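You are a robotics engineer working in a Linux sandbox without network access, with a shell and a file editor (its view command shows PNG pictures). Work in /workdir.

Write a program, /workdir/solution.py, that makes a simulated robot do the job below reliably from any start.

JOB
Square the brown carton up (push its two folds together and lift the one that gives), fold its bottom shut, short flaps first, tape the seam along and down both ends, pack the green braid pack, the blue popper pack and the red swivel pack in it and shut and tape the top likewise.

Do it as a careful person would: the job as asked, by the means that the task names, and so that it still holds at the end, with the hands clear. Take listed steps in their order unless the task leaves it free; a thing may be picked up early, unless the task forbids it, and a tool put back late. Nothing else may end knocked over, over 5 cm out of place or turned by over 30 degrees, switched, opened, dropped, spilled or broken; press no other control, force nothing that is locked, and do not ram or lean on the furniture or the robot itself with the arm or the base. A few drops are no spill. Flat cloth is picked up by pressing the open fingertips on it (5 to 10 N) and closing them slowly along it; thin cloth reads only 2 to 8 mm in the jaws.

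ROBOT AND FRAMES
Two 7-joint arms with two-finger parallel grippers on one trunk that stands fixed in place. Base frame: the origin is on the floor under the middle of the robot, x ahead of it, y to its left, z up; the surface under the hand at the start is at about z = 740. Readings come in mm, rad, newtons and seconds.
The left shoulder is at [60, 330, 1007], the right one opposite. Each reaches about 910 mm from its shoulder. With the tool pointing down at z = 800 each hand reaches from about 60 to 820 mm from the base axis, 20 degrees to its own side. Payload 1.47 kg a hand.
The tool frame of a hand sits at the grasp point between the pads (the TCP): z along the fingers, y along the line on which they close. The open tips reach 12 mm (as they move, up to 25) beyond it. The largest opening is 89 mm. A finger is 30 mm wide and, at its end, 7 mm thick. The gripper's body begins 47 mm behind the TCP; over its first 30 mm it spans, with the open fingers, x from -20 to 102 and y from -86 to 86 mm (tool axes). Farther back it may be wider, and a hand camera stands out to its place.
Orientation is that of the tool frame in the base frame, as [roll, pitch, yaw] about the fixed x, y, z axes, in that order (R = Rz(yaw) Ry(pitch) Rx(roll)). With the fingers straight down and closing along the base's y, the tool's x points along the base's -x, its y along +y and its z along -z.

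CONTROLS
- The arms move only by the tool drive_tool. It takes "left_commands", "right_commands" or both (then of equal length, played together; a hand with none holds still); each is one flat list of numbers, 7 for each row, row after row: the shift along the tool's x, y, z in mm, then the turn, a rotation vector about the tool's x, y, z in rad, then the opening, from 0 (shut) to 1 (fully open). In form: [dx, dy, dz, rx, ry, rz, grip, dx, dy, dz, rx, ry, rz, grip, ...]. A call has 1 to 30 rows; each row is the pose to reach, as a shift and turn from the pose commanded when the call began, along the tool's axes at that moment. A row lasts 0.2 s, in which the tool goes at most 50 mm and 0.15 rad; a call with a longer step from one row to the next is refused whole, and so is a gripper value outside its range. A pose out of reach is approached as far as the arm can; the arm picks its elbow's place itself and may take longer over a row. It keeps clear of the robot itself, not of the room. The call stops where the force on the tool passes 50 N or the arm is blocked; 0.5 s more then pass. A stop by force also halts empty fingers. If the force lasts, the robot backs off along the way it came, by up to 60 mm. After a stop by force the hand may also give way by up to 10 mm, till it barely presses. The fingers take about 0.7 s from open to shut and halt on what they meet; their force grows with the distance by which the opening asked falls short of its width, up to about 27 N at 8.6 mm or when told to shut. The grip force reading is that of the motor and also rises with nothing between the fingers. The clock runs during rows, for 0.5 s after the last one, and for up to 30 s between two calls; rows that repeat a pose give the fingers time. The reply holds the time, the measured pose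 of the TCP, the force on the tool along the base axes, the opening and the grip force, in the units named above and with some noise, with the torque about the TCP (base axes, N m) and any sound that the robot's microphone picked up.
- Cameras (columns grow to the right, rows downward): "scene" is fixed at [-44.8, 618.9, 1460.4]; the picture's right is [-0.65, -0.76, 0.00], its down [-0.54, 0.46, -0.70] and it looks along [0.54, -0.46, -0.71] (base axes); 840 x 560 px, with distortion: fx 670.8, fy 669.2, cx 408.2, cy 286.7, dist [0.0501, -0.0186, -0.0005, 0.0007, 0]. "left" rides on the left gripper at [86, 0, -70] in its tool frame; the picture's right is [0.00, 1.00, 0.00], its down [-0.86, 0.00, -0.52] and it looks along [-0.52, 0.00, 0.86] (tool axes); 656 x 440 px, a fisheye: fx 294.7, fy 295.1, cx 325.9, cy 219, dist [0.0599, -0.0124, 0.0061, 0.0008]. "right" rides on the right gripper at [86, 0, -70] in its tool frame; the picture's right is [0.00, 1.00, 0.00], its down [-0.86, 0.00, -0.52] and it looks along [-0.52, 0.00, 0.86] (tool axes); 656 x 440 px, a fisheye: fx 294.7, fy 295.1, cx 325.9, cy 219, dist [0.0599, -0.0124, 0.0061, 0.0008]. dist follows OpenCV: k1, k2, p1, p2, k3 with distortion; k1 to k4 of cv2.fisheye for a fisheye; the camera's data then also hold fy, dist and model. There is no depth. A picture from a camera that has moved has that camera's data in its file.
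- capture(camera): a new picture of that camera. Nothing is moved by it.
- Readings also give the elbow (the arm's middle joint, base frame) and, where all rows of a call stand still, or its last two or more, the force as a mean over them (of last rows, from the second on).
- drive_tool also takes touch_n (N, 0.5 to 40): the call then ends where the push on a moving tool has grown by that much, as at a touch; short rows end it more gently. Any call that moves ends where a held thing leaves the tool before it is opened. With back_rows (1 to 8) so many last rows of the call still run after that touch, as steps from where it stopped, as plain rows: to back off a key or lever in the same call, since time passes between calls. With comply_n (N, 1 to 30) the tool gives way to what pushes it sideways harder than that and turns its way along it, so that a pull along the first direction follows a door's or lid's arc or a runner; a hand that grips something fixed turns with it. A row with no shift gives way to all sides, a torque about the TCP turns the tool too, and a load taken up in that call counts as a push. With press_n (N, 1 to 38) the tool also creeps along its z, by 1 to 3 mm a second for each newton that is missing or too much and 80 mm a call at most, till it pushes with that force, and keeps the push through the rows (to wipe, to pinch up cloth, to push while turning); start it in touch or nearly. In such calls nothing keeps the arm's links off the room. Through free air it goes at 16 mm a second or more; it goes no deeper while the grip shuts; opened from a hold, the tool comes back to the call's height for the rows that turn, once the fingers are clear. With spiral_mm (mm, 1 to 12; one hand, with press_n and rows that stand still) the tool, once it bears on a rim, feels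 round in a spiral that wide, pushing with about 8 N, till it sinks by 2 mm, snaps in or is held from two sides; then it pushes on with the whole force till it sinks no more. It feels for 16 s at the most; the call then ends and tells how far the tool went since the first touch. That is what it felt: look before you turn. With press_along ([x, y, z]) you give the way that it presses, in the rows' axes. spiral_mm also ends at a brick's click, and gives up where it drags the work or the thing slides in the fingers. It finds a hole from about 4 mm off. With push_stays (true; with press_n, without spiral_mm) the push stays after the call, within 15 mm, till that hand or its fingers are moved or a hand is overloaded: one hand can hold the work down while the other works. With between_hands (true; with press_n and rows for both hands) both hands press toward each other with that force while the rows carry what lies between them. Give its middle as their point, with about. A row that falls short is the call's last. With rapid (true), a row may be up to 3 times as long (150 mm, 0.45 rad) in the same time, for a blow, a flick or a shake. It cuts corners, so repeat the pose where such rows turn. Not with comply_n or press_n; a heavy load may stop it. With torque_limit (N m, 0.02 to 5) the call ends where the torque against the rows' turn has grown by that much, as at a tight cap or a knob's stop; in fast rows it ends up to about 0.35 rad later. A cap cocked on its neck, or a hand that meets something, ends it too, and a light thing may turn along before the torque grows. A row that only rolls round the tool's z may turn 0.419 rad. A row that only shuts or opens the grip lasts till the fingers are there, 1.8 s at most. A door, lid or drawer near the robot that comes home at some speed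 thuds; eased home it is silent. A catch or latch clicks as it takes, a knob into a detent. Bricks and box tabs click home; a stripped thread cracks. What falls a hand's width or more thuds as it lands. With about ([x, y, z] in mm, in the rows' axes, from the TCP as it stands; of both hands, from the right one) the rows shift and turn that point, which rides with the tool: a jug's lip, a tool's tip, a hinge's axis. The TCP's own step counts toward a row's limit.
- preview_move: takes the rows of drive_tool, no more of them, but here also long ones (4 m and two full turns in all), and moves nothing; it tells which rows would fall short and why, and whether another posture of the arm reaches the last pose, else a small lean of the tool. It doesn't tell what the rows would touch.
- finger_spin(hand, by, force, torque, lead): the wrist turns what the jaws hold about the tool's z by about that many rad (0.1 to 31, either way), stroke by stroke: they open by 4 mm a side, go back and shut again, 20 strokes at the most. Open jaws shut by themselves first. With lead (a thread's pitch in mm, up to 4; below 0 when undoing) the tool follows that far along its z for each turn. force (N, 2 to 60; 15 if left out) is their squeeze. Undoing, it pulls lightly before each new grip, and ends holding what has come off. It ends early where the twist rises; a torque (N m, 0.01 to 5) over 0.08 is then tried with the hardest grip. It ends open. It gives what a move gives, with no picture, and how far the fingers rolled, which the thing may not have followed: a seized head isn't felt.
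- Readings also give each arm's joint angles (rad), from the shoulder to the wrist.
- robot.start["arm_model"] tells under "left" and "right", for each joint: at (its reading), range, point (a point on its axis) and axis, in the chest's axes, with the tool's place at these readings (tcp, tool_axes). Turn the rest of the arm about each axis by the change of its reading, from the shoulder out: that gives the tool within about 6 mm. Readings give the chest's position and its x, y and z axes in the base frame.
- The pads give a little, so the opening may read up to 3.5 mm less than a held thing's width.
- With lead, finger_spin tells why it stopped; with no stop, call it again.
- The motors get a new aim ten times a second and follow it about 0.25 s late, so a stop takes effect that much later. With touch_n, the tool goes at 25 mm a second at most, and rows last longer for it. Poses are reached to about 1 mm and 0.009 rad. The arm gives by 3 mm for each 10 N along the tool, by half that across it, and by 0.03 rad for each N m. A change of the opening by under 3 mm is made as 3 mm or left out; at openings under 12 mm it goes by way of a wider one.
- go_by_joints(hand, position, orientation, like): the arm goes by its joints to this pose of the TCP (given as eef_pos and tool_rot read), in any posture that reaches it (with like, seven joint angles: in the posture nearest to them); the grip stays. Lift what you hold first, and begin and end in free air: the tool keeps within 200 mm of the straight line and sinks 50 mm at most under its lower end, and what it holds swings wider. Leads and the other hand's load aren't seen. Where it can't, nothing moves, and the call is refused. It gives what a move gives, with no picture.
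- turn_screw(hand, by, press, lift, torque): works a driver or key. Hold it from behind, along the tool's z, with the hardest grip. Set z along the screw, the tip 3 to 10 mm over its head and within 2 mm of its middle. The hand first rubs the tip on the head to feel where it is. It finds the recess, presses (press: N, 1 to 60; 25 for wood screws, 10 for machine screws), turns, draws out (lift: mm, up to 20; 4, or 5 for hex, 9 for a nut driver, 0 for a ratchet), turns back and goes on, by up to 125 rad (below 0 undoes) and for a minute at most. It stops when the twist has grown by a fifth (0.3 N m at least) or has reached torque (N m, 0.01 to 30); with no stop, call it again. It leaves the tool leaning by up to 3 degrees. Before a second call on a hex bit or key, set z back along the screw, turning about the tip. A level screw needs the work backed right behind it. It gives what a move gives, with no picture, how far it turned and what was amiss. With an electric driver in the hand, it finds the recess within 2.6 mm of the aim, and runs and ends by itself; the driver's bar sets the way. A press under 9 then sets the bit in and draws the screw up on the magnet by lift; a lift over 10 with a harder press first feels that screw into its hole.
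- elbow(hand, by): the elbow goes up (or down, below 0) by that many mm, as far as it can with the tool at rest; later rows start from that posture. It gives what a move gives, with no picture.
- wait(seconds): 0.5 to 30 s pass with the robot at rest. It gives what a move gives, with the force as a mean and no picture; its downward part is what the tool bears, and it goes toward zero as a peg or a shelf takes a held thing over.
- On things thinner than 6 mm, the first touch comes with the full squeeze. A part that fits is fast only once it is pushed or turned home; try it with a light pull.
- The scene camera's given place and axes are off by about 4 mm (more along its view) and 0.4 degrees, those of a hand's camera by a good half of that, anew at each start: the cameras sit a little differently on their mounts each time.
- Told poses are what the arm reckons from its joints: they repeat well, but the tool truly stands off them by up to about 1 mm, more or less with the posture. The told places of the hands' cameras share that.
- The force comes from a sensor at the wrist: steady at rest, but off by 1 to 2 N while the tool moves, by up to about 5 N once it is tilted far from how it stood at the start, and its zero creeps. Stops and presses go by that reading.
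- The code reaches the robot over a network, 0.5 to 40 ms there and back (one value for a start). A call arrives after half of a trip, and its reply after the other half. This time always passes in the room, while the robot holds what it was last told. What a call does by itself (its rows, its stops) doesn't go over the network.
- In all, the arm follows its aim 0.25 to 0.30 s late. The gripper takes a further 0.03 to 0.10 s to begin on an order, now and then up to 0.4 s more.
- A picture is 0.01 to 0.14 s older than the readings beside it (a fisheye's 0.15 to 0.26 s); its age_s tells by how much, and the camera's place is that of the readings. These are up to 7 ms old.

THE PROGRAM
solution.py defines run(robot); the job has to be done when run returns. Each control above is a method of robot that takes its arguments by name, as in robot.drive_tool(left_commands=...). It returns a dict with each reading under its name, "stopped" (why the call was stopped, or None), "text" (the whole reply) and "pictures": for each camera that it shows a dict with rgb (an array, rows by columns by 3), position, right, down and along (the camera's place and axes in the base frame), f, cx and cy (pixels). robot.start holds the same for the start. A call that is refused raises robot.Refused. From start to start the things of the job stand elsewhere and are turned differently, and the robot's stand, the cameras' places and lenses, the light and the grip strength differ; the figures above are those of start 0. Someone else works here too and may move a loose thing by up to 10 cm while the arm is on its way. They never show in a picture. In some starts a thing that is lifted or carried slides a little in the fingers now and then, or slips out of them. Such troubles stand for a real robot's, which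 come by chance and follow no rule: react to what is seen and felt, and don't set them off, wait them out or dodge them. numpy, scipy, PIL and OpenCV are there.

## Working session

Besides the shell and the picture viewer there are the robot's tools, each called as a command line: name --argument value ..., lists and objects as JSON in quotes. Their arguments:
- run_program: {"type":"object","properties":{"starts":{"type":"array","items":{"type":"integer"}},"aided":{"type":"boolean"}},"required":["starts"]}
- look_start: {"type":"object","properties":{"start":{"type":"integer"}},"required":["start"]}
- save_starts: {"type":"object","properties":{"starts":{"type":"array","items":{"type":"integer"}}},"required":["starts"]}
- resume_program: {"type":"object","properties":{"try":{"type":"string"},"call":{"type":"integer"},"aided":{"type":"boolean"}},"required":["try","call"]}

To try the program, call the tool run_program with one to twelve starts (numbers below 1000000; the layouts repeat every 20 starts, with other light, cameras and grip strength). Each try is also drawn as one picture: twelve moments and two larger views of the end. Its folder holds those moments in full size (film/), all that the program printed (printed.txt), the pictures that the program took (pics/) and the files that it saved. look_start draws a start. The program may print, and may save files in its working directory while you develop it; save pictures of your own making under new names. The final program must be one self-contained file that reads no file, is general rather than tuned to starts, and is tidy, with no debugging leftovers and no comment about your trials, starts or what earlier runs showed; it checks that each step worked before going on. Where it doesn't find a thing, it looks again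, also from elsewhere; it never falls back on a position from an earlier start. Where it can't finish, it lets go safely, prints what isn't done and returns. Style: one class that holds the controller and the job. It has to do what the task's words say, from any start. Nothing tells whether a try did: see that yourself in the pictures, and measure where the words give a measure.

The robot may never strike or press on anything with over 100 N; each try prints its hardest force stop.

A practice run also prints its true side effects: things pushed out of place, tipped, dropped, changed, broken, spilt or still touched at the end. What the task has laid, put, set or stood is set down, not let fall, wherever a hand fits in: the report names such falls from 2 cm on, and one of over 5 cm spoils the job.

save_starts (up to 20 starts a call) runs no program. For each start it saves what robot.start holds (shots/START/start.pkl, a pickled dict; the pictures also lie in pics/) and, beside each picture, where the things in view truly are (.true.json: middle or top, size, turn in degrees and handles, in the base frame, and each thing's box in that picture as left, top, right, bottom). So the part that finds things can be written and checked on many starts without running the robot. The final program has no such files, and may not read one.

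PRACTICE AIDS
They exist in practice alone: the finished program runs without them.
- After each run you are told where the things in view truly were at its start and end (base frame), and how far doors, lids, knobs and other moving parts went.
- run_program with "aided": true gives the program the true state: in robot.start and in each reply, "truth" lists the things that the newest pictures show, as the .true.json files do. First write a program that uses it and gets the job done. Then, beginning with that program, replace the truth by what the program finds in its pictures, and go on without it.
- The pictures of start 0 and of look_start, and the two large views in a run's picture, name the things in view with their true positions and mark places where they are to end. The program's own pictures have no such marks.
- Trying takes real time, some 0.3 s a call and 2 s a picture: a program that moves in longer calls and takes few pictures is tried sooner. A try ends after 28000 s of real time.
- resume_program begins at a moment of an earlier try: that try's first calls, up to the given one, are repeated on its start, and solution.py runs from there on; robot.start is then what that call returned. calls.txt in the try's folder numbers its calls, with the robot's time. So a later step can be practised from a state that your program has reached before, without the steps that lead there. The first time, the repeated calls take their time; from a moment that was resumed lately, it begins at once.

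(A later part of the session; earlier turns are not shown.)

View /workdir/tmp/a.png

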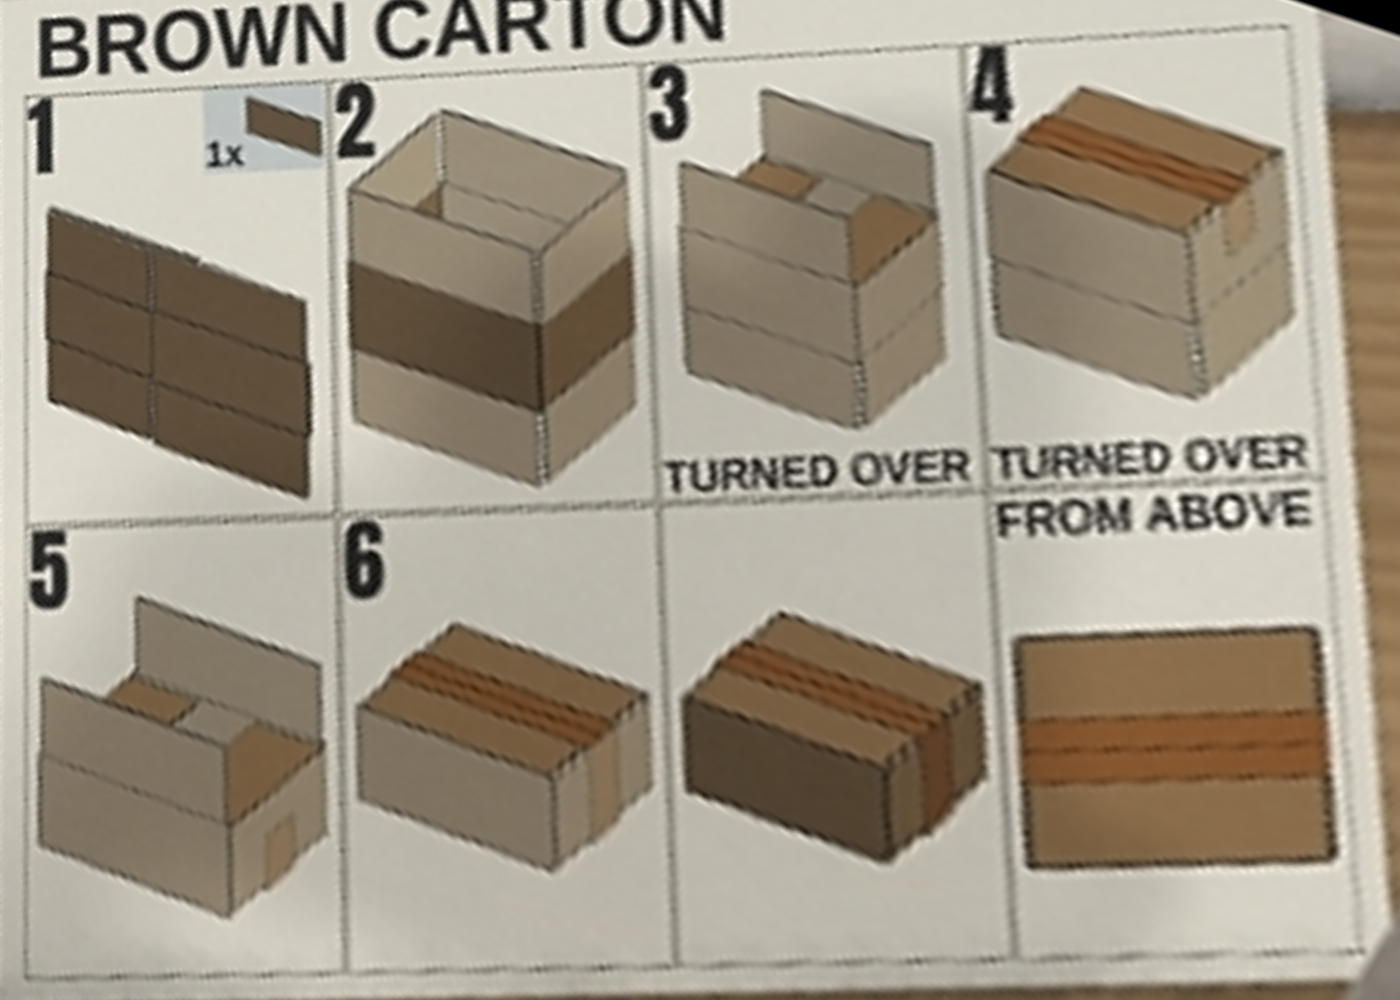

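View /workdir/tmp/b.png

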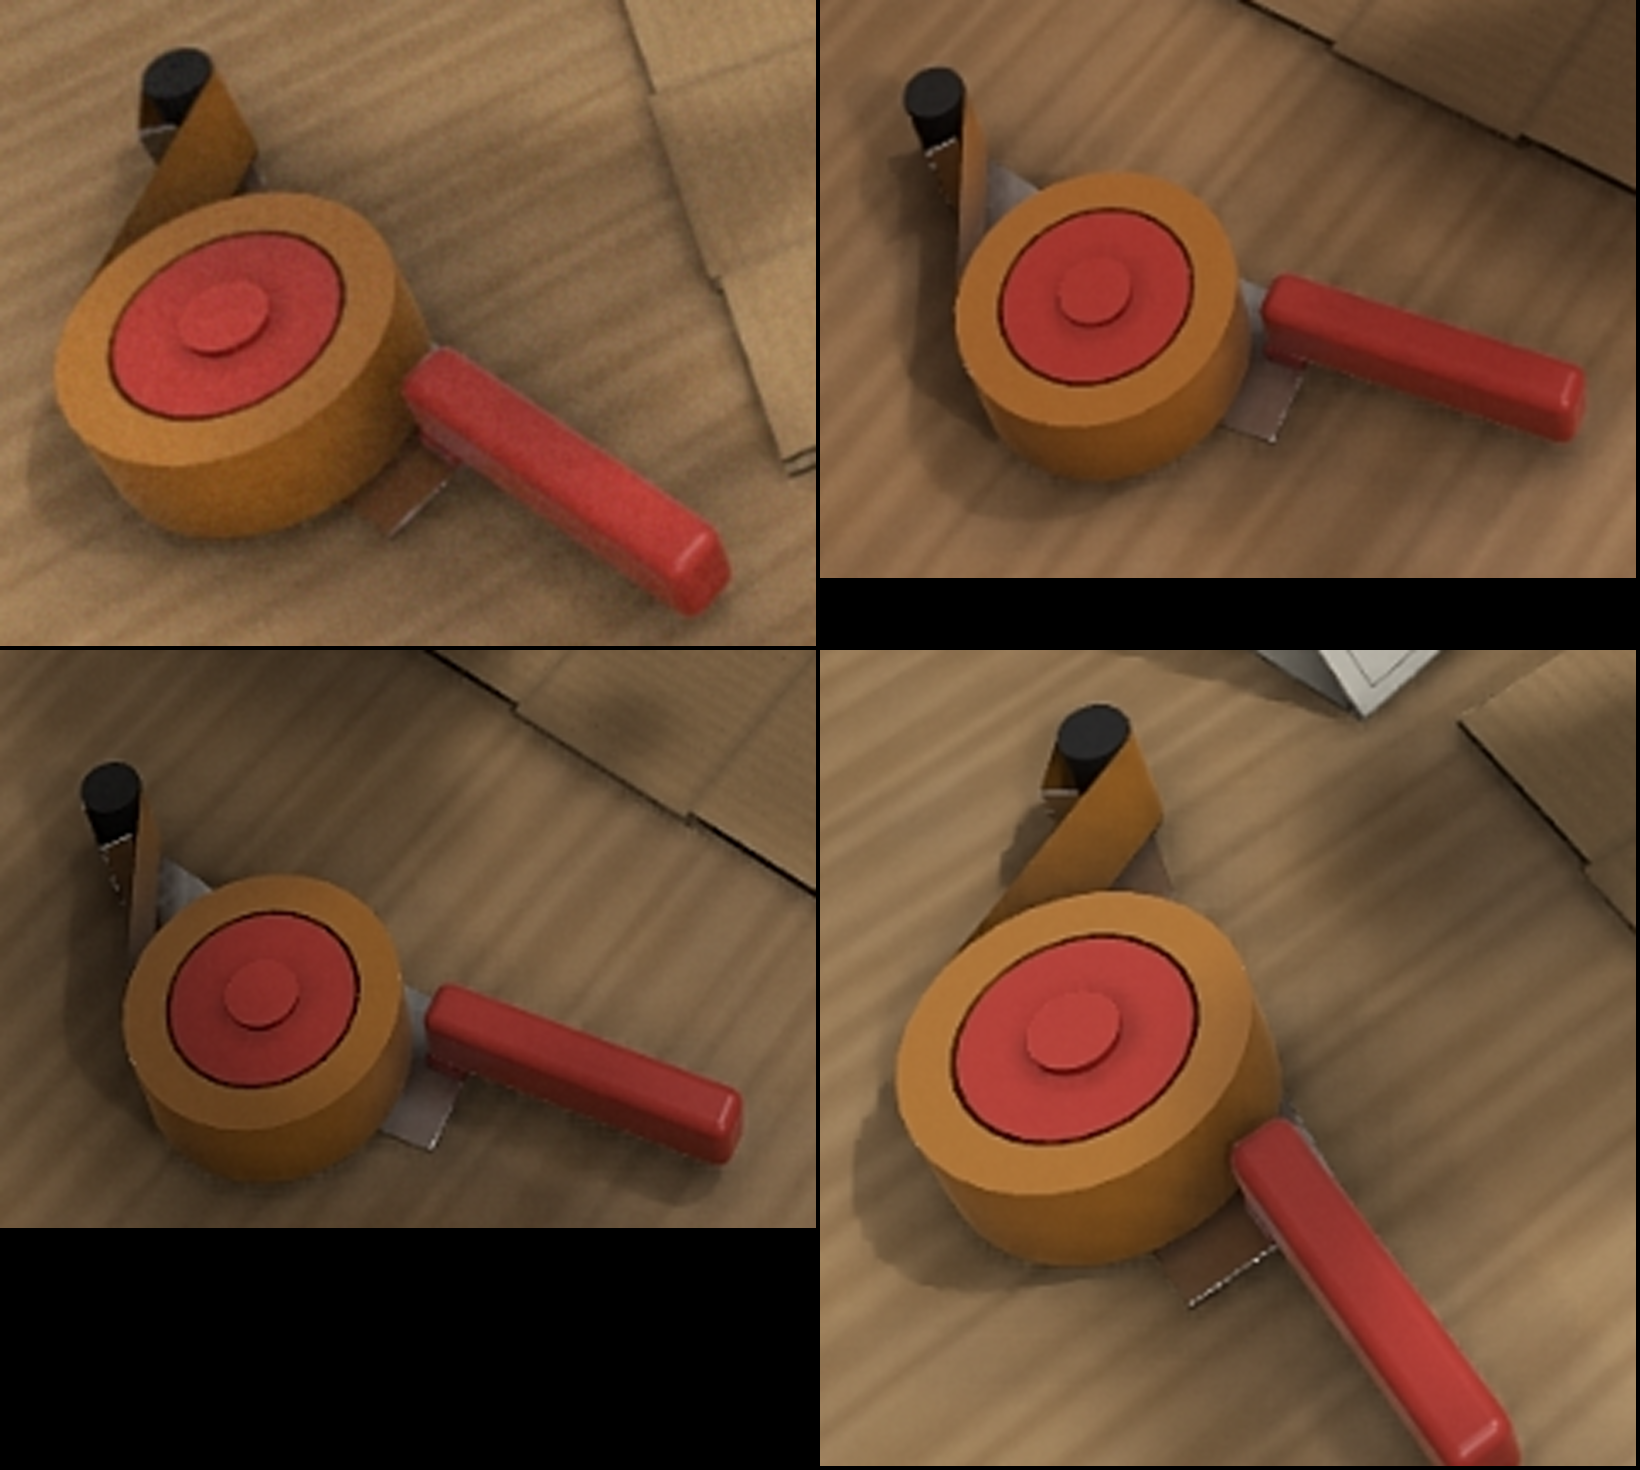

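```bash
mkdir -p /workdir/dev; cd /workdir/dev; cat > base.py <<'E'
import pickle, time
import cv2
import numpy as np
from scipy.spatial.transform import Rotation as Rot

X, Y, Z = np.eye(3)
D = np.pi / 180

def unit(v):
    v = np.asarray(v, float)
    return v / np.linalg.norm(v)

def rot(axis, deg):
    return Rot.from_rotvec(unit(axis) * deg * D).as_matrix()

def pose(p, R=np.eye(3)):
    T = np.eye(4); T[:3, :3] = R; T[:3, 3] = p
    return T

def aim(z, x):
    z = unit(z); x = unit(np.asarray(x, float) - z * np.dot(x, z))
    return np.column_stack([x, np.cross(z, x), z])

inv = np.linalg.inv
DOWN = aim(-Z, -X)

class Base:
    def __init__(self, robot):
        self.robot = robot
        self.last = robot.start
        self.cmd = {h: self.at(h) for h in ('left', 'right')}
        self.grip = {h: min(1, self.last[h + '_opening'] / 89) for h in ('left', 'right')}
        for h in self.grip:
            if self.last[h + '_gripper_force'] > 8 or self.grip[h] < 0.03: self.grip[h] = 0
        self.truth = {}
        self.note(self.last)
        self.n = 0

    def note(self, r):
        if 'left_eef_pos' in r: self.last = r
        for t in r.get('truth', []) or []:
            self.truth[t['name']] = t

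    def at(self, h):
        return pose(self.last[h + '_eef_pos'], Rot.from_euler('xyz', self.last[h + '_tool_rot']).as_matrix())

    def force(self, h):
        return np.array(self.last[h + '_ft_force'])

    def sync(self, *hands):
        for h in hands or ('left', 'right'):
            self.cmd[h] = self.at(h)

    def move(self, left=None, right=None, lg=None, rg=None, v=40, w=0.14, hold=0, **kw):
        ways = {}
        for h, way in (('left', left), ('right', right)):
            if way is not None:
                ways[h] = [way] if isinstance(way, np.ndarray) and way.ndim == 2 else list(way)
        for h, g in (('left', lg), ('right', rg)):
            if g is not None:
                self.grip[h] = g
                ways.setdefault(h, [self.cmd[h]])
        n = max(len(x) for x in ways.values())
        rows = {h: [] for h in ways}
        prev = {h: self.cmd[h] for h in ways}
        for i in range(n):
            nxt = {h: ways[h][min(i, len(ways[h]) - 1)] for h in ways}
            rv = {h: Rot.from_matrix(prev[h][:3, :3].T @ nxt[h][:3, :3]).as_rotvec() for h in ways}
            k = max(1, int(np.ceil(max(max(np.linalg.norm(nxt[h][:3, 3] - prev[h][:3, 3]) / v, np.linalg.norm(rv[h]) / w) for h in ways) - 1e-6)))
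            for j in range(1, k + 1):
                for h in ways:
                    rows[h].append(pose(prev[h][:3, 3] + (nxt[h][:3, 3] - prev[h][:3, 3]) * j / k, prev[h][:3, :3] @ Rot.from_rotvec(rv[h] * j / k).as_matrix()))
            prev = nxt
        for h in ways: rows[h] += [rows[h][-1]] * hold
        total = len(next(iter(rows.values())))
        for s in range(0, total, 30):
            args = {}
            for h in ways:
                flat = []
                for T in rows[h][s:s + 30]:
                    d = inv(self.cmd[h]) @ T
                    flat += [*d[:3, 3], *Rot.from_matrix(d[:3, :3]).as_rotvec(), self.grip[h]]
                args[h + '_commands'] = [float(a) for a in flat]
            r = self.robot.drive_tool(**args, **kw)
            self.note(r)
            for h in ways: self.cmd[h] = rows[h][s:s + 30][-1]
            if r['stopped'] or 'press_n' in kw or 'comply_n' in kw:
                self.sync(*ways)
            if r['stopped']:
                print('  STOPPED', r['stopped'])
                return r['stopped']
        for h in ways:
            e = np.linalg.norm(self.at(h)[:3, 3] - self.cmd[h][:3, 3])
            if e > 6: print('  OFF', h, round(e, 1), [l for l in r['text'].split('\n') if not l.startswith(('left_', 'right_', 'chest', 'time'))])

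    def snap(self, cam, tag=''):
        r = self.robot.capture(camera=cam)
        self.note(r)
        p = r['pictures'][cam]
        self.n += 1
        pickle.dump(dict(pic=p, truth=r.get('truth'), left=self.at('left'), right=self.at('right')), open(f'p{self.n:02d}_{cam}_{tag}.pkl', 'wb'))
        return p

    def say(self, tag=''):
        L = self.last
        print(tag, 't=%.1f' % L['time'], *['%s p%s f%s o%.1f g%.0f' % (h[0].upper(), np.round(L[h + '_eef_pos']).astype(int).tolist(), np.round(L[h + '_ft_force'], 1).tolist(), L[h + '_opening'], L[h + '_gripper_force']) for h in ('left', 'right')])

    def angles(self):
        print('   ang', {k.replace('brown carton ', '').replace(' flap', '').replace('bottom', 'B').replace('top', 'T'): t['now'] for k, t in sorted(self.truth.items()) if 'now' in t}, {k: v for k, v in self.truth.get('brown carton', {}).items() if k in ('centre', 'yaw', 'tilt')})
E
cat > mk.sh <<'E'
#!/bin/bash
cd /workdir/dev; cat "$@" > ../solution.py; python3 -m py_compile ../solution.py
E
chmod +x mk.sh
cat > e1.py <<'E'

def run(robot):
    b = Base(robot)
    g = b.truth['red tape gun']
    print(g)
    c = np.array(g['centre']); Rg = rot(Z, g['yaw'])
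    t=time.time()
    b.move(left=pose(c + Rg @ [-60, 0, 200], Rg @ DOWN))
    print(time.time()-t, b.last['text'], b.last.keys(), list(b.last['pictures']))
    b.snap('left'); print(time.time()-t, b.last['text'])
    # straight-down camera views
    Rc = Rg @ rot(Y, 31) @ DOWN
    for off in ([0,0,260],[110,-20,150],[-60,0,170]):
        cam = c + Rg @ off
        b.move(left=pose(cam - Rc @ [86,0,-70], Rc), hold=1)
        b.snap('left'); b.say()
    Rc = Rg @ rot(Z,-50) @ rot(Y, 10) @ DOWN
    b.move(left=pose(c + Rg @ [110,20,70], Rc), hold=1)
    b.snap('left'); b.say()
    b.move(left=pose(c + Rg @ [0,0,120], Rg @ DOWN), lg=0, hold=1)
    b.snap('left'); b.snap('scene')
    print(time.time()-t)
E
./mk.sh base.py e1.py
```

```text
(no output)
```

run_program --starts '[11]' --aided true

```text
start 11: the program ran to its end; ended at 11 s after 13 calls; force stops 0; side effects: none; picture: runs/002_start11/film.png
truly, at the start (base frame, mm): brown carton middle [570.0, 332.0, 742.0], turned -86.0 degrees; green braid pack middle [615.0, -21.0, 769.0], turned -8.0 degrees; brown carton inside top [526.0, 329.0, 828.0], turned -86.0 degrees; blue popper pack middle [602.0, -110.0, 770.0], turned -8.0 degrees; red swivel pack middle [589.0, -200.0, 767.0], turned -8.0 degrees; brown carton left bottom flap middle [478.0, 361.0, 749.0], turned to 0.0 degrees (shut 90.0, open 0.0); brown carton front bottom flap middle [476.0, 325.0, 742.0], turned to 0.0 degrees (shut 90.0, open 0.0); brown carton left wall middle [567.0, 367.0, 749.0], turned to 2.0 degrees (shut 90.0, open 0.0); order board middle [602.0, -111.0, 747.0], turned -8.0 degrees; brown carton left top flap middle [657.0, 374.0, 749.0], turned to 0.0 degrees (shut 90.0, open 0.0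); brown carton right bottom flap middle [496.0, 121.0, 745.0], turned to -0.0 degrees (shut 90.0, open 0.0); brown carton front top flap middle [664.0, 339.0, 742.0], turned to 0.0 degrees (shut 90.0, open 0.0); brown carton back bottom flap middle [489.0, 156.0, 752.0], turned to 0.0 degrees (shut 90.0, open 0.0); red tape gun middle [579.0, 576.0, 769.0], turned 0.0 degrees; brown carton back wall middle [583.0, 163.0, 752.0], turned to 178.0 degrees (shut 90.0, open 0.0); brown carton right wall middle [585.0, 128.0, 745.0], turned to 2.0 degrees (shut 90.0, open 0.0)
truly, at the end (base frame, mm): brown carton middle [570.0, 332.0, 742.0], turned -86.0 degrees; green braid pack middle [615.0, -21.0, 769.0], turned -8.0 degrees; brown carton inside top [526.0, 329.0, 828.0], turned -86.0 degrees; blue popper pack middle [602.0, -110.0, 770.0], turned -8.0 degrees; red swivel pack middle [589.0, -200.0, 767.0], turned -8.0 degrees; red tape gun middle [579.0, 576.0, 769.0], turned 0.0 degrees; order board middle [602.0, -111.0, 747.0], turned -8.0 degrees; brown carton right bottom flap middle [496.0, 121.0, 745.0], turned to -0.0 degrees (shut 90.0, open 0.0); brown carton left bottom flap middle [478.0, 361.0, 749.0], turned to 0.0 degrees (shut 90.0, open 0.0); brown carton back bottom flap middle [489.0, 156.0, 752.0], turned to 0.0 degrees (shut 90.0, open 0.0); brown carton right wall middle [585.0, 128.0, 745.0], turned to 2.0 degrees (shut 90.0, open 0.0); brown carton left wall middle [567.0, 367.0, 749.0], turned to 2.0 degrees (shut 90.0, open 0.0); brown carton front bottom flap middle [476.0, 325.0, 742.0], turned to 0.0 degrees (shut 90.0, open 0.0); brown carton back wall middle [583.0, 163.0, 752.0], turned to 178.0 degrees (shut 90.0, open 0.0);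 brown carton left top flap middle [657.0, 374.0, 749.0], turned to 0.0 degrees (shut 90.0, open 0.0); brown carton back top flap middle [676.0, 170.0, 752.0], turned to 0.0 degrees (shut 90.0, open 0.0)
truly, parts that move: brown carton left bottom flap turns from 90 (shut) to 0 (open) degrees: 0 at the start, 0 to 0 on the way, 0 at the end; brown carton front bottom flap turns from 90 (shut) to 0 (open) degrees: 0 at the start, 0 to 0 on the way, 0 at the end; brown carton left wall turns from 90 (shut) to 0 (open) degrees: 2 at the start, 2 to 2 on the way, 2 at the end; brown carton left top flap turns from 90 (shut) to 0 (open) degrees: 0 at the start, 0 to 0 on the way, 0 at the end; brown carton right bottom flap turns from 90 (shut) to 0 (open) degrees: -0 at the start, -0 to -0 on the way, -0 at the end; brown carton front top flap turns from 90 (shut) to 0 (open) degrees: 0 at the start, 0 to 0 on the way, 0 at the end; brown carton back bottom flap turns from 90 (shut) to 0 (open) degrees: 0 at the start, 0 to 0 on the way, 0 at the end; brown carton back wall turns from 90 (shut) to 0 (open) degrees: 178 at the start, 178 to 178 on the way, 178 at the end
llow a turn about the tool's z of: [6.283, -0.349]
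chest position: [-0.1, 0.2, 1007.1]
chest axes: [[1.0, 0.0001, 0.0], [-0.0001, 1.0, -0.0001], [0.0, 0.0001, 1.0]] dict_keys(['stopped', 'text', 'time', 'left_eef_pos', 'left_tool_rot', 'left_ft_force', 'left_ft_torque', 'left_opening', 'left_gripper_force', 'left_joint angles', 'left_elbow', 'right_eef_pos', 'right_tool_rot', 'right_ft_force', 'right_ft_torque', 'right_opening', 'right_gripper_force', 'right_joint angles', 'right_elbow', "left joints allow a turn about the tool's z of", 'chest position', 'chest axes', 'truth', 'pictures']) []
1.7104699611663818 time: 2.0
left_eef_pos: [519.3, 576.2, 968.8]
left_tool_rot: [-3.14, 0.0, 3.142]
left_ft_force: [-0.3, 0.2, -0.5]
left_ft_torque: [-0.03, -0.04, 0.0]
left_opening: 88.8
left_gripper_force: 0.1
left_joint angles: [-1.051, 0.204, 0.607, 1.826, -0.126, 1.152, 2.74]
left_elbow: [136.2, 403.0, 1284.9]
right_eef_pos: [456.1, -77.7, 1000.6]
right_tool_rot: [-3.142, 0.0, -3.14]
right_ft_force: [0.1, 0.0, -0.1]
right_ft_torque: [0.0, 0.02, 0.0]
right_opening: 88.8
right_gripper_force: 0.1
right_joint angles: [0.469, -0.021, 0.096, 1.967, 0.002, 1.194, -2.578]
right_elbow: [99.1, -305.0, 1300.9]
left joints allow a turn about the tool's z of: [6.283, -0.349]
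chest position: [-0.1, 0.2, 1007.1]
chest axes: [[1.0, 0.0001, 0.0], [-0.0001, 1.0, -0.0001], [0.0, 0.0001, 1.0]]
  OFF left 17.7 ['left hand out of reach, approached as far as the arm can: row 4 (row 4: the arm is stretched; short by 18.0 mm and 0.087 rad)', "left joints allow a turn about the tool's z of: [5.934, -0.175]"]
 t=3.8 L p[600, 575, 932] f[-0.5, -0.2, -0.7] o88.8 g0 R p[456, -78, 1000] f[-0.3, -0.1, -0.3] o88.8 g0
  OFF left 171.1 ['left hand out of reach, approached as far as the arm can: row 1 (row 1: the arm is stretched; short by 37.0 mm and 0.0 rad)', "left joints allow a turn about the tool's z of: [5.934, -0.349]"]
 t=4.8 L p[601, 574, 930] f[-0.5, 0.0, -0.9] o88.8 g0 R p[456, -78, 1000] f[-0.1, 0.0, -0.1] o88.8 g0
  OFF left 162.4 ["left joints allow a turn about the tool's z of: [6.283, -0.175]"]
 t=6.8 L p[430, 595, 934] f[-0.4, -0.3, -0.4] o88.8 g0 R p[456, -78, 1000] f[-0.1, -0.4, -0.2] o88.8 g0
  OFF left 170.6 ["left joints allow a turn about the tool's z of: [5.411, -1.047]"]
 t=9.0 L p[562, 616, 952] f[0.0, 0.3, -0.3] o88.8 g0 R p[456, -78, 1000] f[0.3, -0.1, -0.1] o88.8 g0
  OFF left 167.1 ["left joints allow a turn about the tool's z of: [5.411, -0.524]"]
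10.000694274902344
```

```bash
cd /workdir; ls -R runs | head -70; cat runs/002_start11/calls.txt | cut -c1-200; python3 -c "
import cv2,glob,numpy as np
f=sorted(glob.glob('runs/002_start11/pics/*left.png'))[1:]
ims=[cv2.imread(x) for x in f]
print(f)
cv2.imwrite('tmp/a.png',np.vstack([np.hstack(ims[:2]),np.hstack(ims[2:4]),np.hstack(ims[4:6])]))
"
```

```text
runs:
002_start11

runs/002_start11:
calls.txt
film
film.png
p01_left_.pkl
p02_left_.pkl
p03_left_.pkl
p04_left_.pkl
p05_left_.pkl
p06_left_.pkl
p07_scene_.pkl
pics
printed.txt
solution.py

runs/002_start11/film:
00_0s.png
01_0s.png
02_7s.png
03_7s.png
04_7s.png
05_7s.png
06_11s.png
07_11s.png
08_11s.png
09_11s.png
10_11s.png
11_11s.png

runs/002_start11/pics:
000_left.json
000_left.png
000_right.json
000_right.png
000_scene.json
000_scene.png
002_left.json
002_left.png
004_left.json
004_left.png
006_left.json
006_left.png
009_left.json
009_left.png
011_left.json
011_left.png
013_left.json
013_left.png
014_scene.json
014_scene.png
1 2.0 s drive_tool
2 2.0 s capture
3 3.8 s drive_tool
4 3.9 s capture
5 4.8 s drive_tool
6 4.8 s capture
7 6.8 s drive_tool
8 6.8 s capture
9 9.0 s drive_tool
10 9.1 s capture
11 11.3 s drive_tool
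12 11.3 s capture
13 11.3 s capture
['runs/002_start11/pics/002_left.png', 'runs/002_start11/pics/004_left.png', 'runs/002_start11/pics/006_left.png', 'runs/002_start11/pics/009_left.png', 'runs/002_start11/pics/011_left.png', 'runs/002_start11/pics/013_left.png']
```

View /workdir/runs/002_start11/film.png

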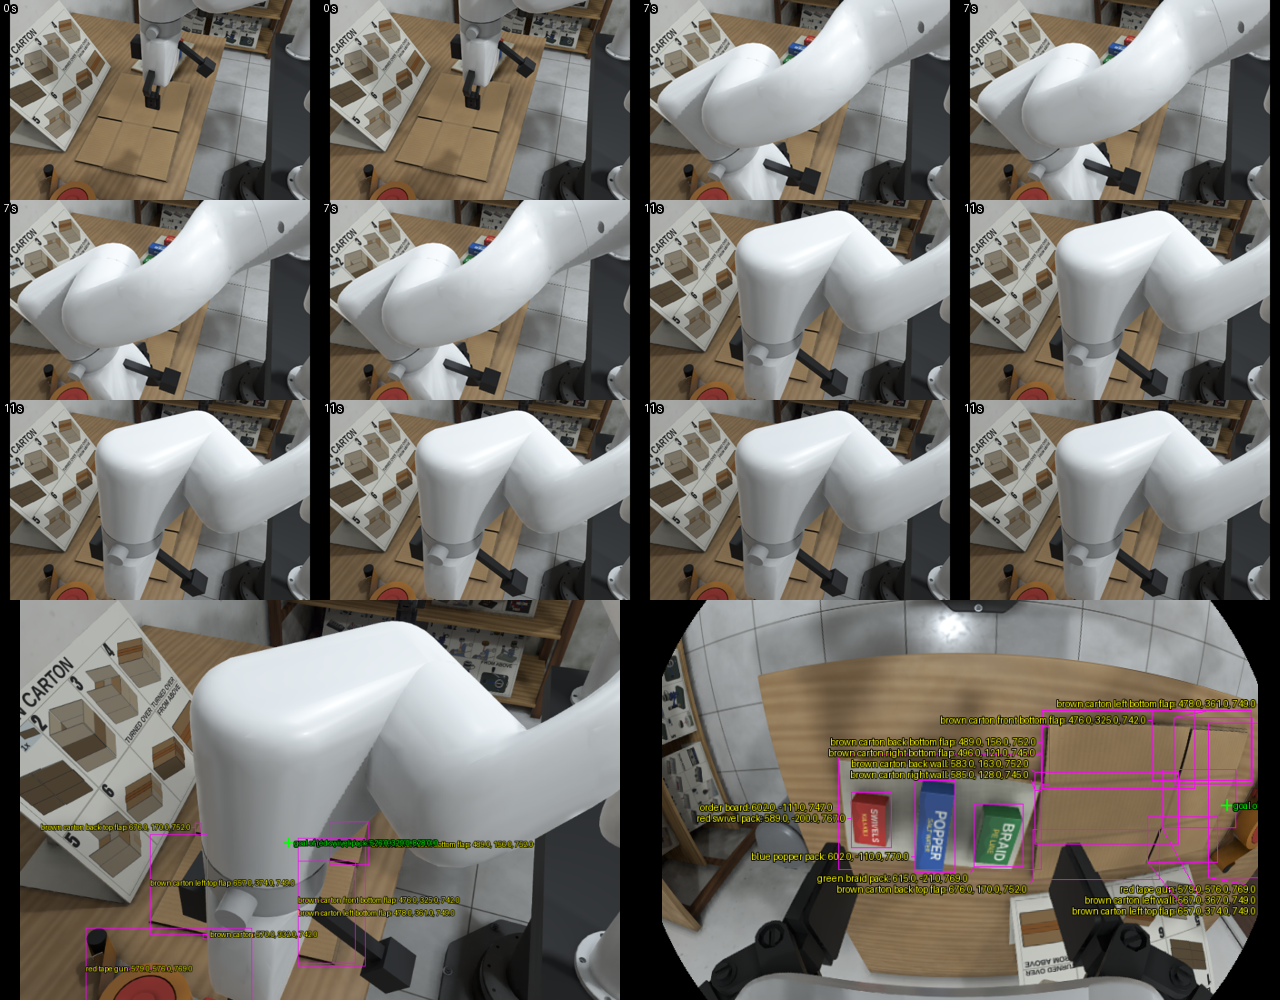

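```bash
cd /workdir/dev; cat > tools.py <<'E'
import pickle, glob, sys, cv2, numpy as np
from scipy.spatial.transform import Rotation as Rot
from base import *

def project(pic, P):
    d = np.asarray(P, float) - pic['position']
    x, y, z = d @ pic['right'], d @ pic['down'], d @ pic['along']
    k = pic['dist']
    if pic['model'] == 'fisheye':
        r = np.hypot(x, y) + 1e-9; t = np.arctan2(r, z); t2 = t * t
        s = t * (1 + t2 * (k[0] + t2 * (k[1] + t2 * (k[2] + t2 * k[3])))) / r
        u, v = x * s, y * s
    else:
        x, y = x / z, y / z; r2 = x * x + y * y
        s = 1 + r2 * (k[0] + r2 * (k[1] + r2 * k[4]))
        u = x * s + 2 * k[2] * x * y + k[3] * (r2 + 2 * x * x)
        v = y * s + k[2] * (r2 + 2 * y * y) + 2 * k[3] * x * y
    return np.stack([pic['cx'] + pic['f'] * u, pic['cy'] + pic['fy'] * v], -1)

def ray(pic, uv):
    K = np.array([[pic['f'], 0, pic['cx']], [0, pic['fy'], pic['cy']], [0, 0, 1]])
    uv = np.asarray(uv, float).reshape(-1, 1, 2)
    n = (cv2.fisheye.undistortPoints(uv, K, np.array(pic['dist'])) if pic['model'] == 'fisheye' else cv2.undistortPoints(uv, K, np.array(pic['dist'])))[:, 0]
    d = n[:, :1] * pic['right'] + n[:, 1:] * pic['down'] + pic['along']
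    return d / np.linalg.norm(d, axis=1, keepdims=True)

def tri(obs):
    A = np.zeros((3, 3)); b = np.zeros(3)
    for pic, uv in obs:
        d = ray(pic, uv)[0]; M = np.eye(3) - np.outer(d, d); A += M; b += M @ pic['position']
    return np.linalg.solve(A, b)

def ortho(pic, o, ex, ey, xr, yr, s=2, grid=0):
    xs = np.arange(xr[0], xr[1], 1 / s); ys = np.arange(yr[0], yr[1], 1 / s)
    P = np.asarray(o, float) + xs[None, :, None] * np.asarray(ex) + ys[:, None, None] * np.asarray(ey)
    uv = project(pic, P).astype(np.float32)
    im = cv2.remap(pic['rgb'][..., ::-1].copy(), uv[..., 0], uv[..., 1], cv2.INTER_CUBIC)
    if grid:
        ov = im.copy()
        for x in range(int(np.ceil(xr[0] / grid)) * grid, int(xr[1]), grid):
            c = int((x - xr[0]) * s); cv2.line(ov, (c, 0), (c, im.shape[0]), (255, 255, 0), 1); cv2.putText(im, str(x), (c + 2, 12), 0, .4, (255, 255, 255), 1); cv2.putText(ov, str(x), (c + 2, 12), 0, .4, (255, 255, 255), 1)
        for y in range(int(np.ceil(yr[0] / grid)) * grid, int(yr[1]), grid):
            c = int((y - yr[0]) * s); cv2.line(ov, (0, c), (im.shape[1], c), (255, 255, 0), 1); cv2.putText(im, str(y), (2, c - 2), 0, .4, (255, 255, 255), 1); cv2.putText(ov, str(y), (2, c - 2), 0, .4, (255, 255, 255), 1)
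        im = cv2.addWeighted(im, .75, ov, .25, 0)
    return im

def lastrun(k=-1):
    return sorted(glob.glob('/workdir/runs/*'))[k]

def load(run=None):
    return [dict(pickle.load(open(f, 'rb')), name=f.split('/')[-1][:-4]) for f in sorted(glob.glob((run or lastrun()) + '/p*.pkl'))]

def tile(ims, cols=2, out='/workdir/tmp/a.png'):
    h = max(i.shape[0] for i in ims); w = max(i.shape[1] for i in ims)
    W = np.zeros((h * ((len(ims) + cols - 1) // cols), w * cols, 3), np.uint8)
    for k, i in enumerate(ims):
        W[k // cols * h:k // cols * h + i.shape[0], k % cols * w:k % cols * w + i.shape[1]] = i
    cv2.imwrite(out, W)

if __name__ == '__main__':
    ps = load()
    sel = [int(a) for a in sys.argv[2:]] or range(1, len(ps) + 1)
    cols = int(sys.argv[1]) if len(sys.argv) > 1 else 2
    ims = []
    for k in sel:
        im = ps[k - 1]['pic']['rgb'][..., ::-1].copy()
        w = 656 if cols <= 2 else 1500 // cols
        im = cv2.resize(im, (w, w * 440 // 656), interpolation=cv2.INTER_AREA)
        cv2.putText(im, ps[k - 1]['name'], (4, 16), 0, .55, (0, 255, 255), 2); ims.append(im)
    tile(ims, cols)
E
cat > kin.py <<'E'
import pickle, numpy as np
from base import *
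M = pickle.load(open('/workdir/shots/0/start.pkl', 'rb'))['arm_model']
def rodr(a, t):
    K = np.array([[0, -a[2], a[1]], [a[2], 0, -a[0]], [-a[1], a[0], 0]])
    return np.eye(3) + np.sin(t) * K + (1 - np.cos(t)) * K @ K
A = {h: dict(at=np.array(M[h]['at']), p=np.array(M[h]['point']) + [0, 0, 1007], a=np.array([unit(a) for a in M[h]['axis']]), T=pose(np.array(M[h]['tcp']) + [0, 0, 1007], np.array(M[h]['tool_axes']).T), lo=np.array(M[h]['range'])[:, 0], hi=np.array(M[h]['range'])[:, 1]) for h in M}
def fk(h, q):
    m = A[h]; R = np.eye(3); t = np.zeros(3); P = []; Ax = []
    for i in range(7):
        p = R @ m['p'][i] + t; a = R @ m['a'][i]; P.append(p); Ax.append(a)
        Ri = rodr(a, q[i] - m['at'][i]); R = Ri @ R; t = Ri @ (t - p) + p
    return pose(t, R) @ m['T'], np.array(P), np.array(Ax)
Q0 = {'left': np.array([-0.5, -0.2, 0.1, 1.4, 0, 1.5, 2.7]), 'right': np.array([0.5, -0.2, 0.1, 1.4, 0, 1.5, -2.5])}
def ik(h, T, q, n=60):
    m = A[h]; q = q.copy()
    for _ in range(n):
        F, P, Ax = fk(h, q)
        e = np.r_[(T[:3, 3] - F[:3, 3]) / 300, Rot.from_matrix(T[:3, :3] @ F[:3, :3].T).as_rotvec()]
        if np.abs(e).max() < 1e-3: break
        J = np.vstack([np.cross(Ax, F[:3, 3] - P).T / 300, Ax.T])
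        dq = J.T @ np.linalg.solve(J @ J.T + 0.003 * np.eye(6), e)
        q = np.clip(q + dq * min(1, 0.3 / np.abs(dq).max()), m['lo'] + .03, m['hi'] - .03)
    return q, np.abs(e).max()
if __name__ == '__main__':
    for h in A:
        F, P, Ax = fk(h, np.zeros(7)); print(h, F.round(1), P.round(1), Ax.round(2), sep='\n')
E
python3 kin.py
python3 - <<'E'
import re
s=open('/workdir/dev/base.py').read()
s=s.replace("""            if r['stopped'] or 'press_n' in kw or 'comply_n' in kw:""","""            extra = [l for l in r['text'].split('\\n') if not l.startswith(('left_', 'right_', 'chest', 'time', 'left joints', 'right joints'))]
            if extra and not self.quiet: print('  >', ' | '.join(extra)[:400])
            if 'out of reach' in r['text']:
                self.sync(*ways); return 'reach'
            if r['stopped'] or 'press_n' in kw or 'comply_n' in kw:""").replace("                print('  STOPPED', r['stopped'])\n","").replace("class Base:\n","class Base:\n    quiet = False\n")
s=s.replace(""", [l for l in r['text'].split('\\n') if not l.startswith(('left_', 'right_', 'chest', 'time'))])""",")")
open('/workdir/dev/base.py','w').write(s)
E
cat > e1.py <<'E'

def look(cam, at, up):
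    """tool pose with the camera at cam looking at at; up = tool x side"""
    a = unit(np.asarray(at, float) - cam)
    C = aim(a, up)
    Cl = aim([-0.5158, 0, 0.8567], X)
    R = C @ Cl.T
    return pose(cam - R @ [86, 0, -70], R)

def run(robot):
    b = Base(robot)
    g = b.truth['red tape gun']
    c = np.array(g['centre']); Rg = rot(Z, g['yaw'])
    W = lambda p: c + Rg @ p
    for cam, at in (([0,0,260],[0,0,0]),([-80,-10,170],[-80,-10,0]),([60,-10,170],[70,-10,0])):
        b.move(left=look(W(cam), W(at), -Rg@X), hold=1); b.snap('left'); b.say()
    b.move(left=pose(W([100,-30,140]), Rg@DOWN))
    b.move(left=pose(W([160,-40,70]), Rg@DOWN), hold=1); b.snap('left'); b.say()
    b.move(left=pose(W([130,-20,90]), Rg@rot(Z,-80)@DOWN))
    b.move(left=pose(W([130,-45,60]), Rg@rot(Z,-90)@DOWN), hold=1); b.snap('left'); b.say()
    b.move(left=pose(W([130,-20,90]), Rg@rot(Z,-90)@DOWN), lg=0, hold=3); b.snap('left'); b.say()
    print(b.last['text'])
E
./mk.sh base.py e1.py
```

```text
left
[[-1.0000e+00  0.0000e+00  0.0000e+00 -4.0800e+01]
 [-0.0000e+00 -1.0000e+00 -0.0000e+00  3.3000e+02]
 [ 0.0000e+00 -0.0000e+00  1.0000e+00  1.8893e+03]
 [ 0.0000e+00  0.0000e+00  0.0000e+00  1.0000e+00]]
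[[  60.   330.  1007. ]
 [  60.   330.  1007. ]
 [  60.1  330.  1300. ]
 [ 112.5  330.  1300. ]
 [  35.   329.9 1642.5]
 [  35.   329.9 1642.5]
 [ -40.9  330.  1739.5]]
[[ 0.  0. -1.]
 [-0.  1.  0.]
 [-0. -0. -1.]
 [-0.  1.  0.]
 [-0.  0. -1.]
 [-0.  1.  0.]
 [-0.  0. -1.]]
right
[[-1.0000e+00  0.0000e+00 -0.0000e+00 -4.1000e+01]
 [-0.0000e+00 -1.0000e+00 -0.0000e+00 -3.3000e+02]
 [-0.0000e+00 -0.0000e+00  1.0000e+00  1.8894e+03]
 [ 0.0000e+00  0.0000e+00  0.0000e+00  1.0000e+00]]
[[  60.  -330.  1007. ]
 [  60.  -330.  1007. ]
 [  60.  -330.  1300. ]
 [ 112.5 -330.  1300. ]
 [  35.  -330.1 1642.6]
 [  35.  -330.1 1642.6]
 [ -41.  -330.  1739.6]]
[[ 0.  0.  1.]
 [ 0.  1.  0.]
 [-0. -0.  1.]
 [ 0.  1.  0.]
 [-0. -0.  1.]
 [ 0.  1.  0.]
 [-0. -0.  1.]]
```

run_program --starts '[3]' --aided true

```text
start 3: the program ran to its end; ended at 14 s after 14 calls; force stops 0; side effects: none; picture: runs/003_start3/film.png
truly, at the start (base frame, mm): brown carton middle [447.0, 178.0, 742.0], turned -91.0 degrees; green braid pack middle [384.0, -213.0, 769.0], turned 87.0 degrees; brown carton inside top [403.0, 179.0, 828.0], turned -91.0 degrees; blue popper pack middle [473.0, -218.0, 770.0], turned 87.0 degrees; red swivel pack middle [563.0, -223.0, 767.0], turned 87.0 degrees; brown carton left wall middle [448.0, 213.0, 749.0], turned to 2.0 degrees (shut 90.0, open 0.0); brown carton left bottom flap middle [358.0, 215.0, 749.0], turned to 0.0 degrees (shut 90.0, open 0.0); brown carton front bottom flap middle [354.0, 180.0, 742.0], turned to 0.0 degrees (shut 90.0, open 0.0); brown carton left top flap middle [538.0, 210.0, 749.0], turned to 0.0 degrees (shut 90.0, open 0.0); brown carton front top flap middle [541.0, 175.0, 742.0], turned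 to 0.0 degrees (shut 90.0, open 0.0); brown carton back bottom flap middle [349.0, 10.0, 752.0], turned to 0.0 degrees (shut 90.0, open 0.0); order board middle [473.0, -218.0, 747.0], turned 87.0 degrees; brown carton back wall middle [443.0, 8.0, 752.0], turned to 178.0 degrees (shut 90.0, open 0.0); carton leaflet middle [688.0, 110.0, 873.0], turned -88.0 degrees; red tape gun middle [442.0, 426.0, 769.0], turned 8.0 degrees; brown carton back top flap middle [537.0, 5.0, 752.0], turned to 0.0 degrees (shut 90.0, open 0.0)
truly, at the end (base frame, mm): brown carton middle [447.0, 178.0, 742.0], turned -91.0 degrees; green braid pack middle [384.0, -213.0, 769.0], turned 87.0 degrees; brown carton inside top [403.0, 179.0, 828.0], turned -91.0 degrees; blue popper pack middle [473.0, -218.0, 770.0], turned 87.0 degrees; red swivel pack middle [563.0, -223.0, 767.0], turned 87.0 degrees; red tape gun middle [442.0, 426.0, 769.0], turned 8.0 degrees; brown carton left top flap middle [538.0, 210.0, 749.0], turned to 0.0 degrees (shut 90.0, open 0.0); brown carton left wall middle [448.0, 213.0, 749.0], turned to 2.0 degrees (shut 90.0, open 0.0); brown carton front top flap middle [541.0, 175.0, 742.0], turned to 0.0 degrees (shut 90.0, open 0.0); carton leaflet middle [688.0, 110.0, 873.0], turned -88.0 degrees; brown carton left bottom flap middle [358.0, 215.0, 749.0], turned to 0.0 degrees (shut 90.0, open 0.0); brown carton front bottom flap middle [354.0, 180.0, 742.0], turned to 0.0 degrees (shut 90.0, open 0.0); brown carton back bottom flap middle [349.0, 10.0, 752.0], turned to 0.0 degrees (shut 90.0, open 0.0); order board middle [473.0, -218.0, 747.0], turned 87.0 degrees; brown carton back wall middle [443.0, 8.0, 752.0], turned to 178.0 degrees (shut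 90.0, open 0.0); brown carton back top flap middle [537.0, 5.0, 752.0], turned to 0.0 degrees (shut 90.0, open 0.0)
truly, parts that move: brown carton left wall turns from 90 (shut) to 0 (open) degrees: 2 at the start, 2 to 2 on the way, 2 at the end; brown carton left bottom flap turns from 90 (shut) to 0 (open) degrees: 0 at the start, 0 to 0 on the way, 0 at the end; brown carton front bottom flap turns from 90 (shut) to 0 (open) degrees: 0 at the start, 0 to 0 on the way, 0 at the end; brown carton left top flap turns from 90 (shut) to 0 (open) degrees: 0 at the start, 0 to 0 on the way, 0 at the end; brown carton front top flap turns from 90 (shut) to 0 (open) degrees: 0 at the start, 0 to 0 on the way, 0 at the end; brown carton back bottom flap turns from 90 (shut) to 0 (open) degrees: 0 at the start, 0 to 0 on the way, 0 at the end; brown carton back wall turns from 90 (shut) to 0 (open) degrees: 178 at the start, 178 to 178 on the way, 178 at the end; brown carton back top flap turns from 90 (shut) to 0 (open) degrees: 0 at the start, 0 to 0 on the way, 0 at the end
 t=3.7 L p[480, 431, 925] f[0.4, 0.7, 0.5] o88.7 g0 R p[371, -125, 1078] f[0.1, -0.3, -0.1] o88.7 g0
 t=5.3 L p[401, 410, 834] f[0.3, 0.7, 0.4] o88.7 g0 R p[371, -125, 1078] f[-0.1, -0.3, -0.3] o88.7 g0
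 t=7.0 L p[546, 430, 837] f[0.3, 0.7, 0.4] o88.7 g0 R p[371, -125, 1078] f[0.1, -0.1, -0.2] o88.7 g0
 t=9.8 L p[606, 409, 838] f[0.1, -0.1, 0.0] o88.7 g0 R p[371, -125, 1078] f[0.0, -0.3, 0.1] o88.7 g0
  > left hand out of reach, approached as far as the arm can: row 6 (row 6: joint 7 at its end (1 is at the shoulder); short by 5.0 mm and 0.175 rad)
  > left hand out of reach, approached as far as the arm can: row 1 (row 1: joint 7 at its end (1 is at the shoulder); short by 4.0 mm and 0.122 rad)
 t=12.5 L p[590, 417, 848] f[0.2, 0.0, 0.0] o88.7 g0 R p[371, -125, 1078] f[0.1, -0.2, 0.0] o88.7 g0
  > left hand out of reach, approached as far as the arm can: row 1 (row 1: joint 7 at its end (1 is at the shoulder); short by 3.0 mm and 0.122 rad)
 t=13.9 L p[590, 417, 848] f[0.3, -0.2, 0.0] o0.0 g23 R p[371, -125, 1078] f[0.1, -0.1, 0.0] o88.7 g0
time: 13.9
left_eef_pos: [589.8, 417.1, 847.9]
left_tool_rot: [-3.14, 0.0, 2.616]
left_ft_force: [0.3, -0.2, 0.0]
left_ft_torque: [0.03, 0.04, 0.0]
left_opening: 0.0
left_gripper_force: 22.7
left_joint angles: [1.951, -1.676, -1.274, 1.817, -1.6, 1.883, -3.06]
left_elbow: [215.2, 583.0, 992.3]
left hand out of reach, approached as far as the arm can: row 1 (row 1: joint 7 at its end (1 is at the shoulder); short by 3.0 mm and 0.122 rad)
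right_eef_pos: [370.9, -124.8, 1077.6]
right_tool_rot: [3.142, 0.0, -3.14]
right_ft_force: [0.1, -0.1, 0.0]
right_ft_torque: [0.02, 0.02, 0.0]
right_opening: 88.7
right_gripper_force: 0.0
right_joint angles: [1.068, -0.393, -0.391, 2.079, -0.148, 1.431, -2.417]
right_elbow: [44.9, -398.9, 1296.1]
left joints allow a turn about the tool's z of: [0.0, -6.109]
chest position: [0.1, -0.0, 1007.1]
chest axes: [[1.0, 0.0, 0.0], [0.0, 1.0, 0.0], [0.0, 0.0, 1.0]]
```

```bash
cd /workdir/dev; python3 tools.py 2
```

```text
(no output)
```

View /workdir/tmp/a.png

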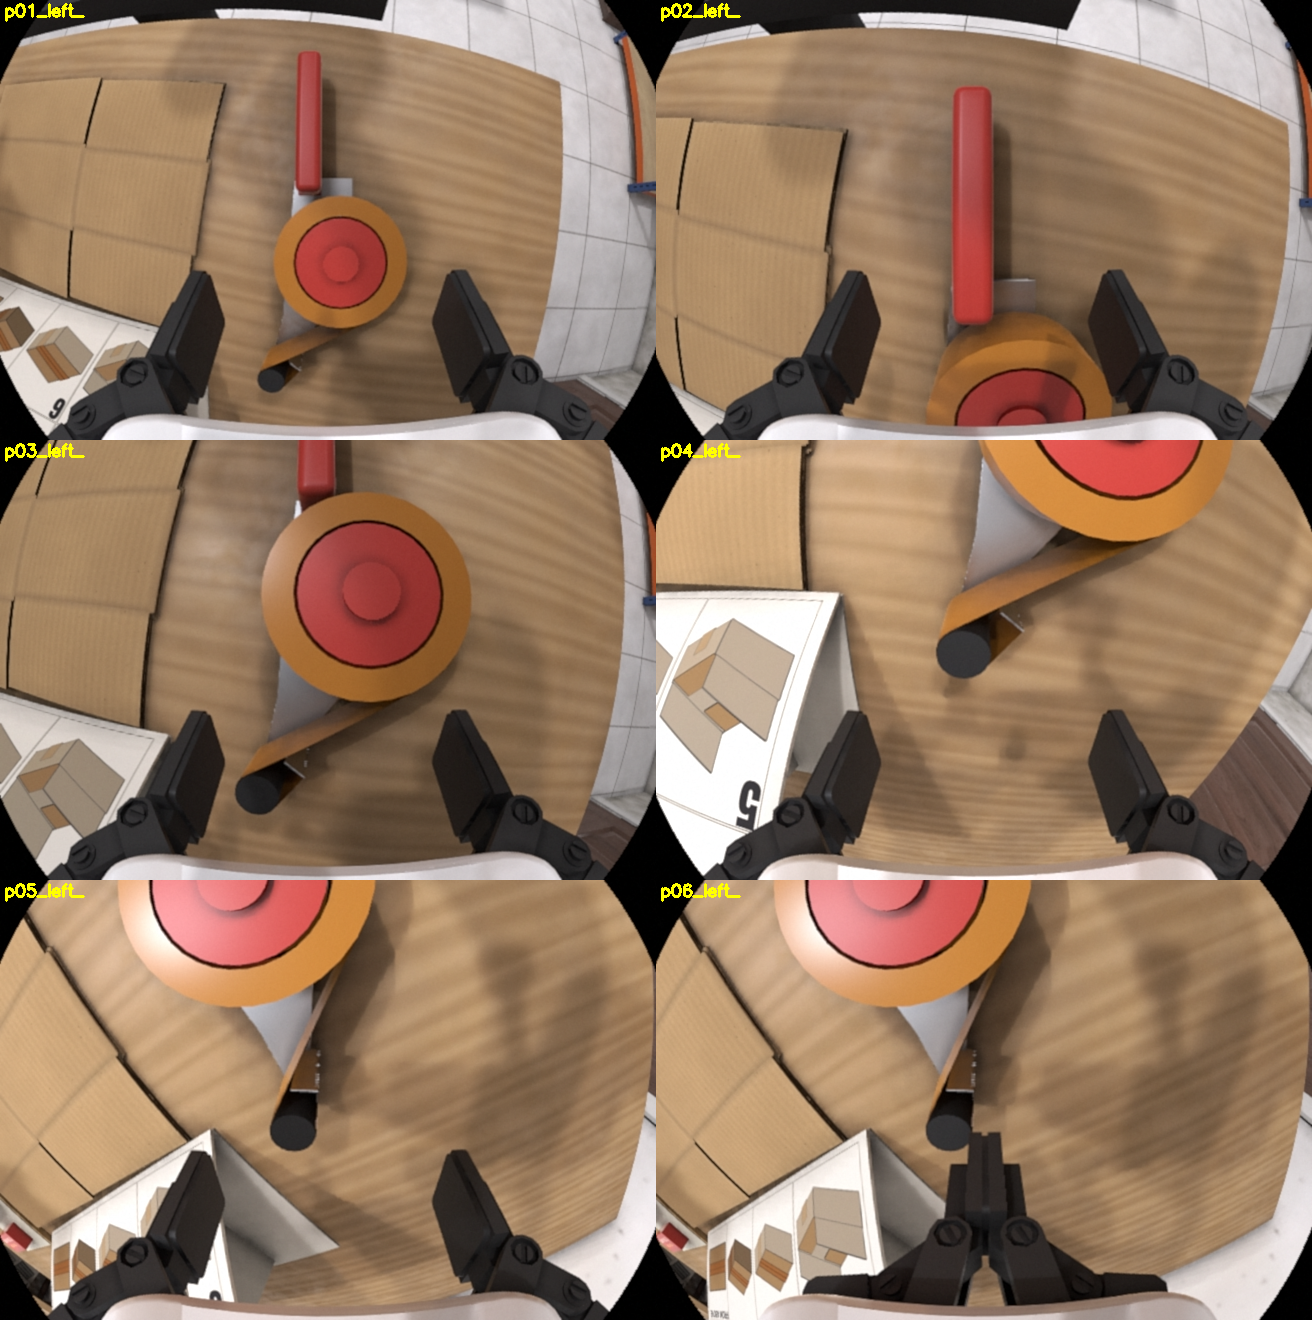

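```bash
cd /workdir/dev; python3 - <<'E'
from tools import *
ps=load()
g=[t for t in ps[0]['truth'] if 'gun' in t['name']][0]
c=np.array(g['centre']); R=rot(Z,g['yaw'])
a=ortho(ps[0]['pic'],c+[0,0,25],R@X,-R@Y,(-170,170),(-80,80),4,20)
b=ortho(ps[3]['pic'],c+[0,0,25],R@X,-R@Y,(85,170),(0,80),8,10)
d=ortho(ps[4]['pic'],c+[0,0,25],R@X,-R@Y,(85,170),(0,80),8,10)
cv2.imwrite('/workdir/tmp/a.png',np.vstack([a,np.hstack([b,d])]))
E
```

```text
(no output)
```

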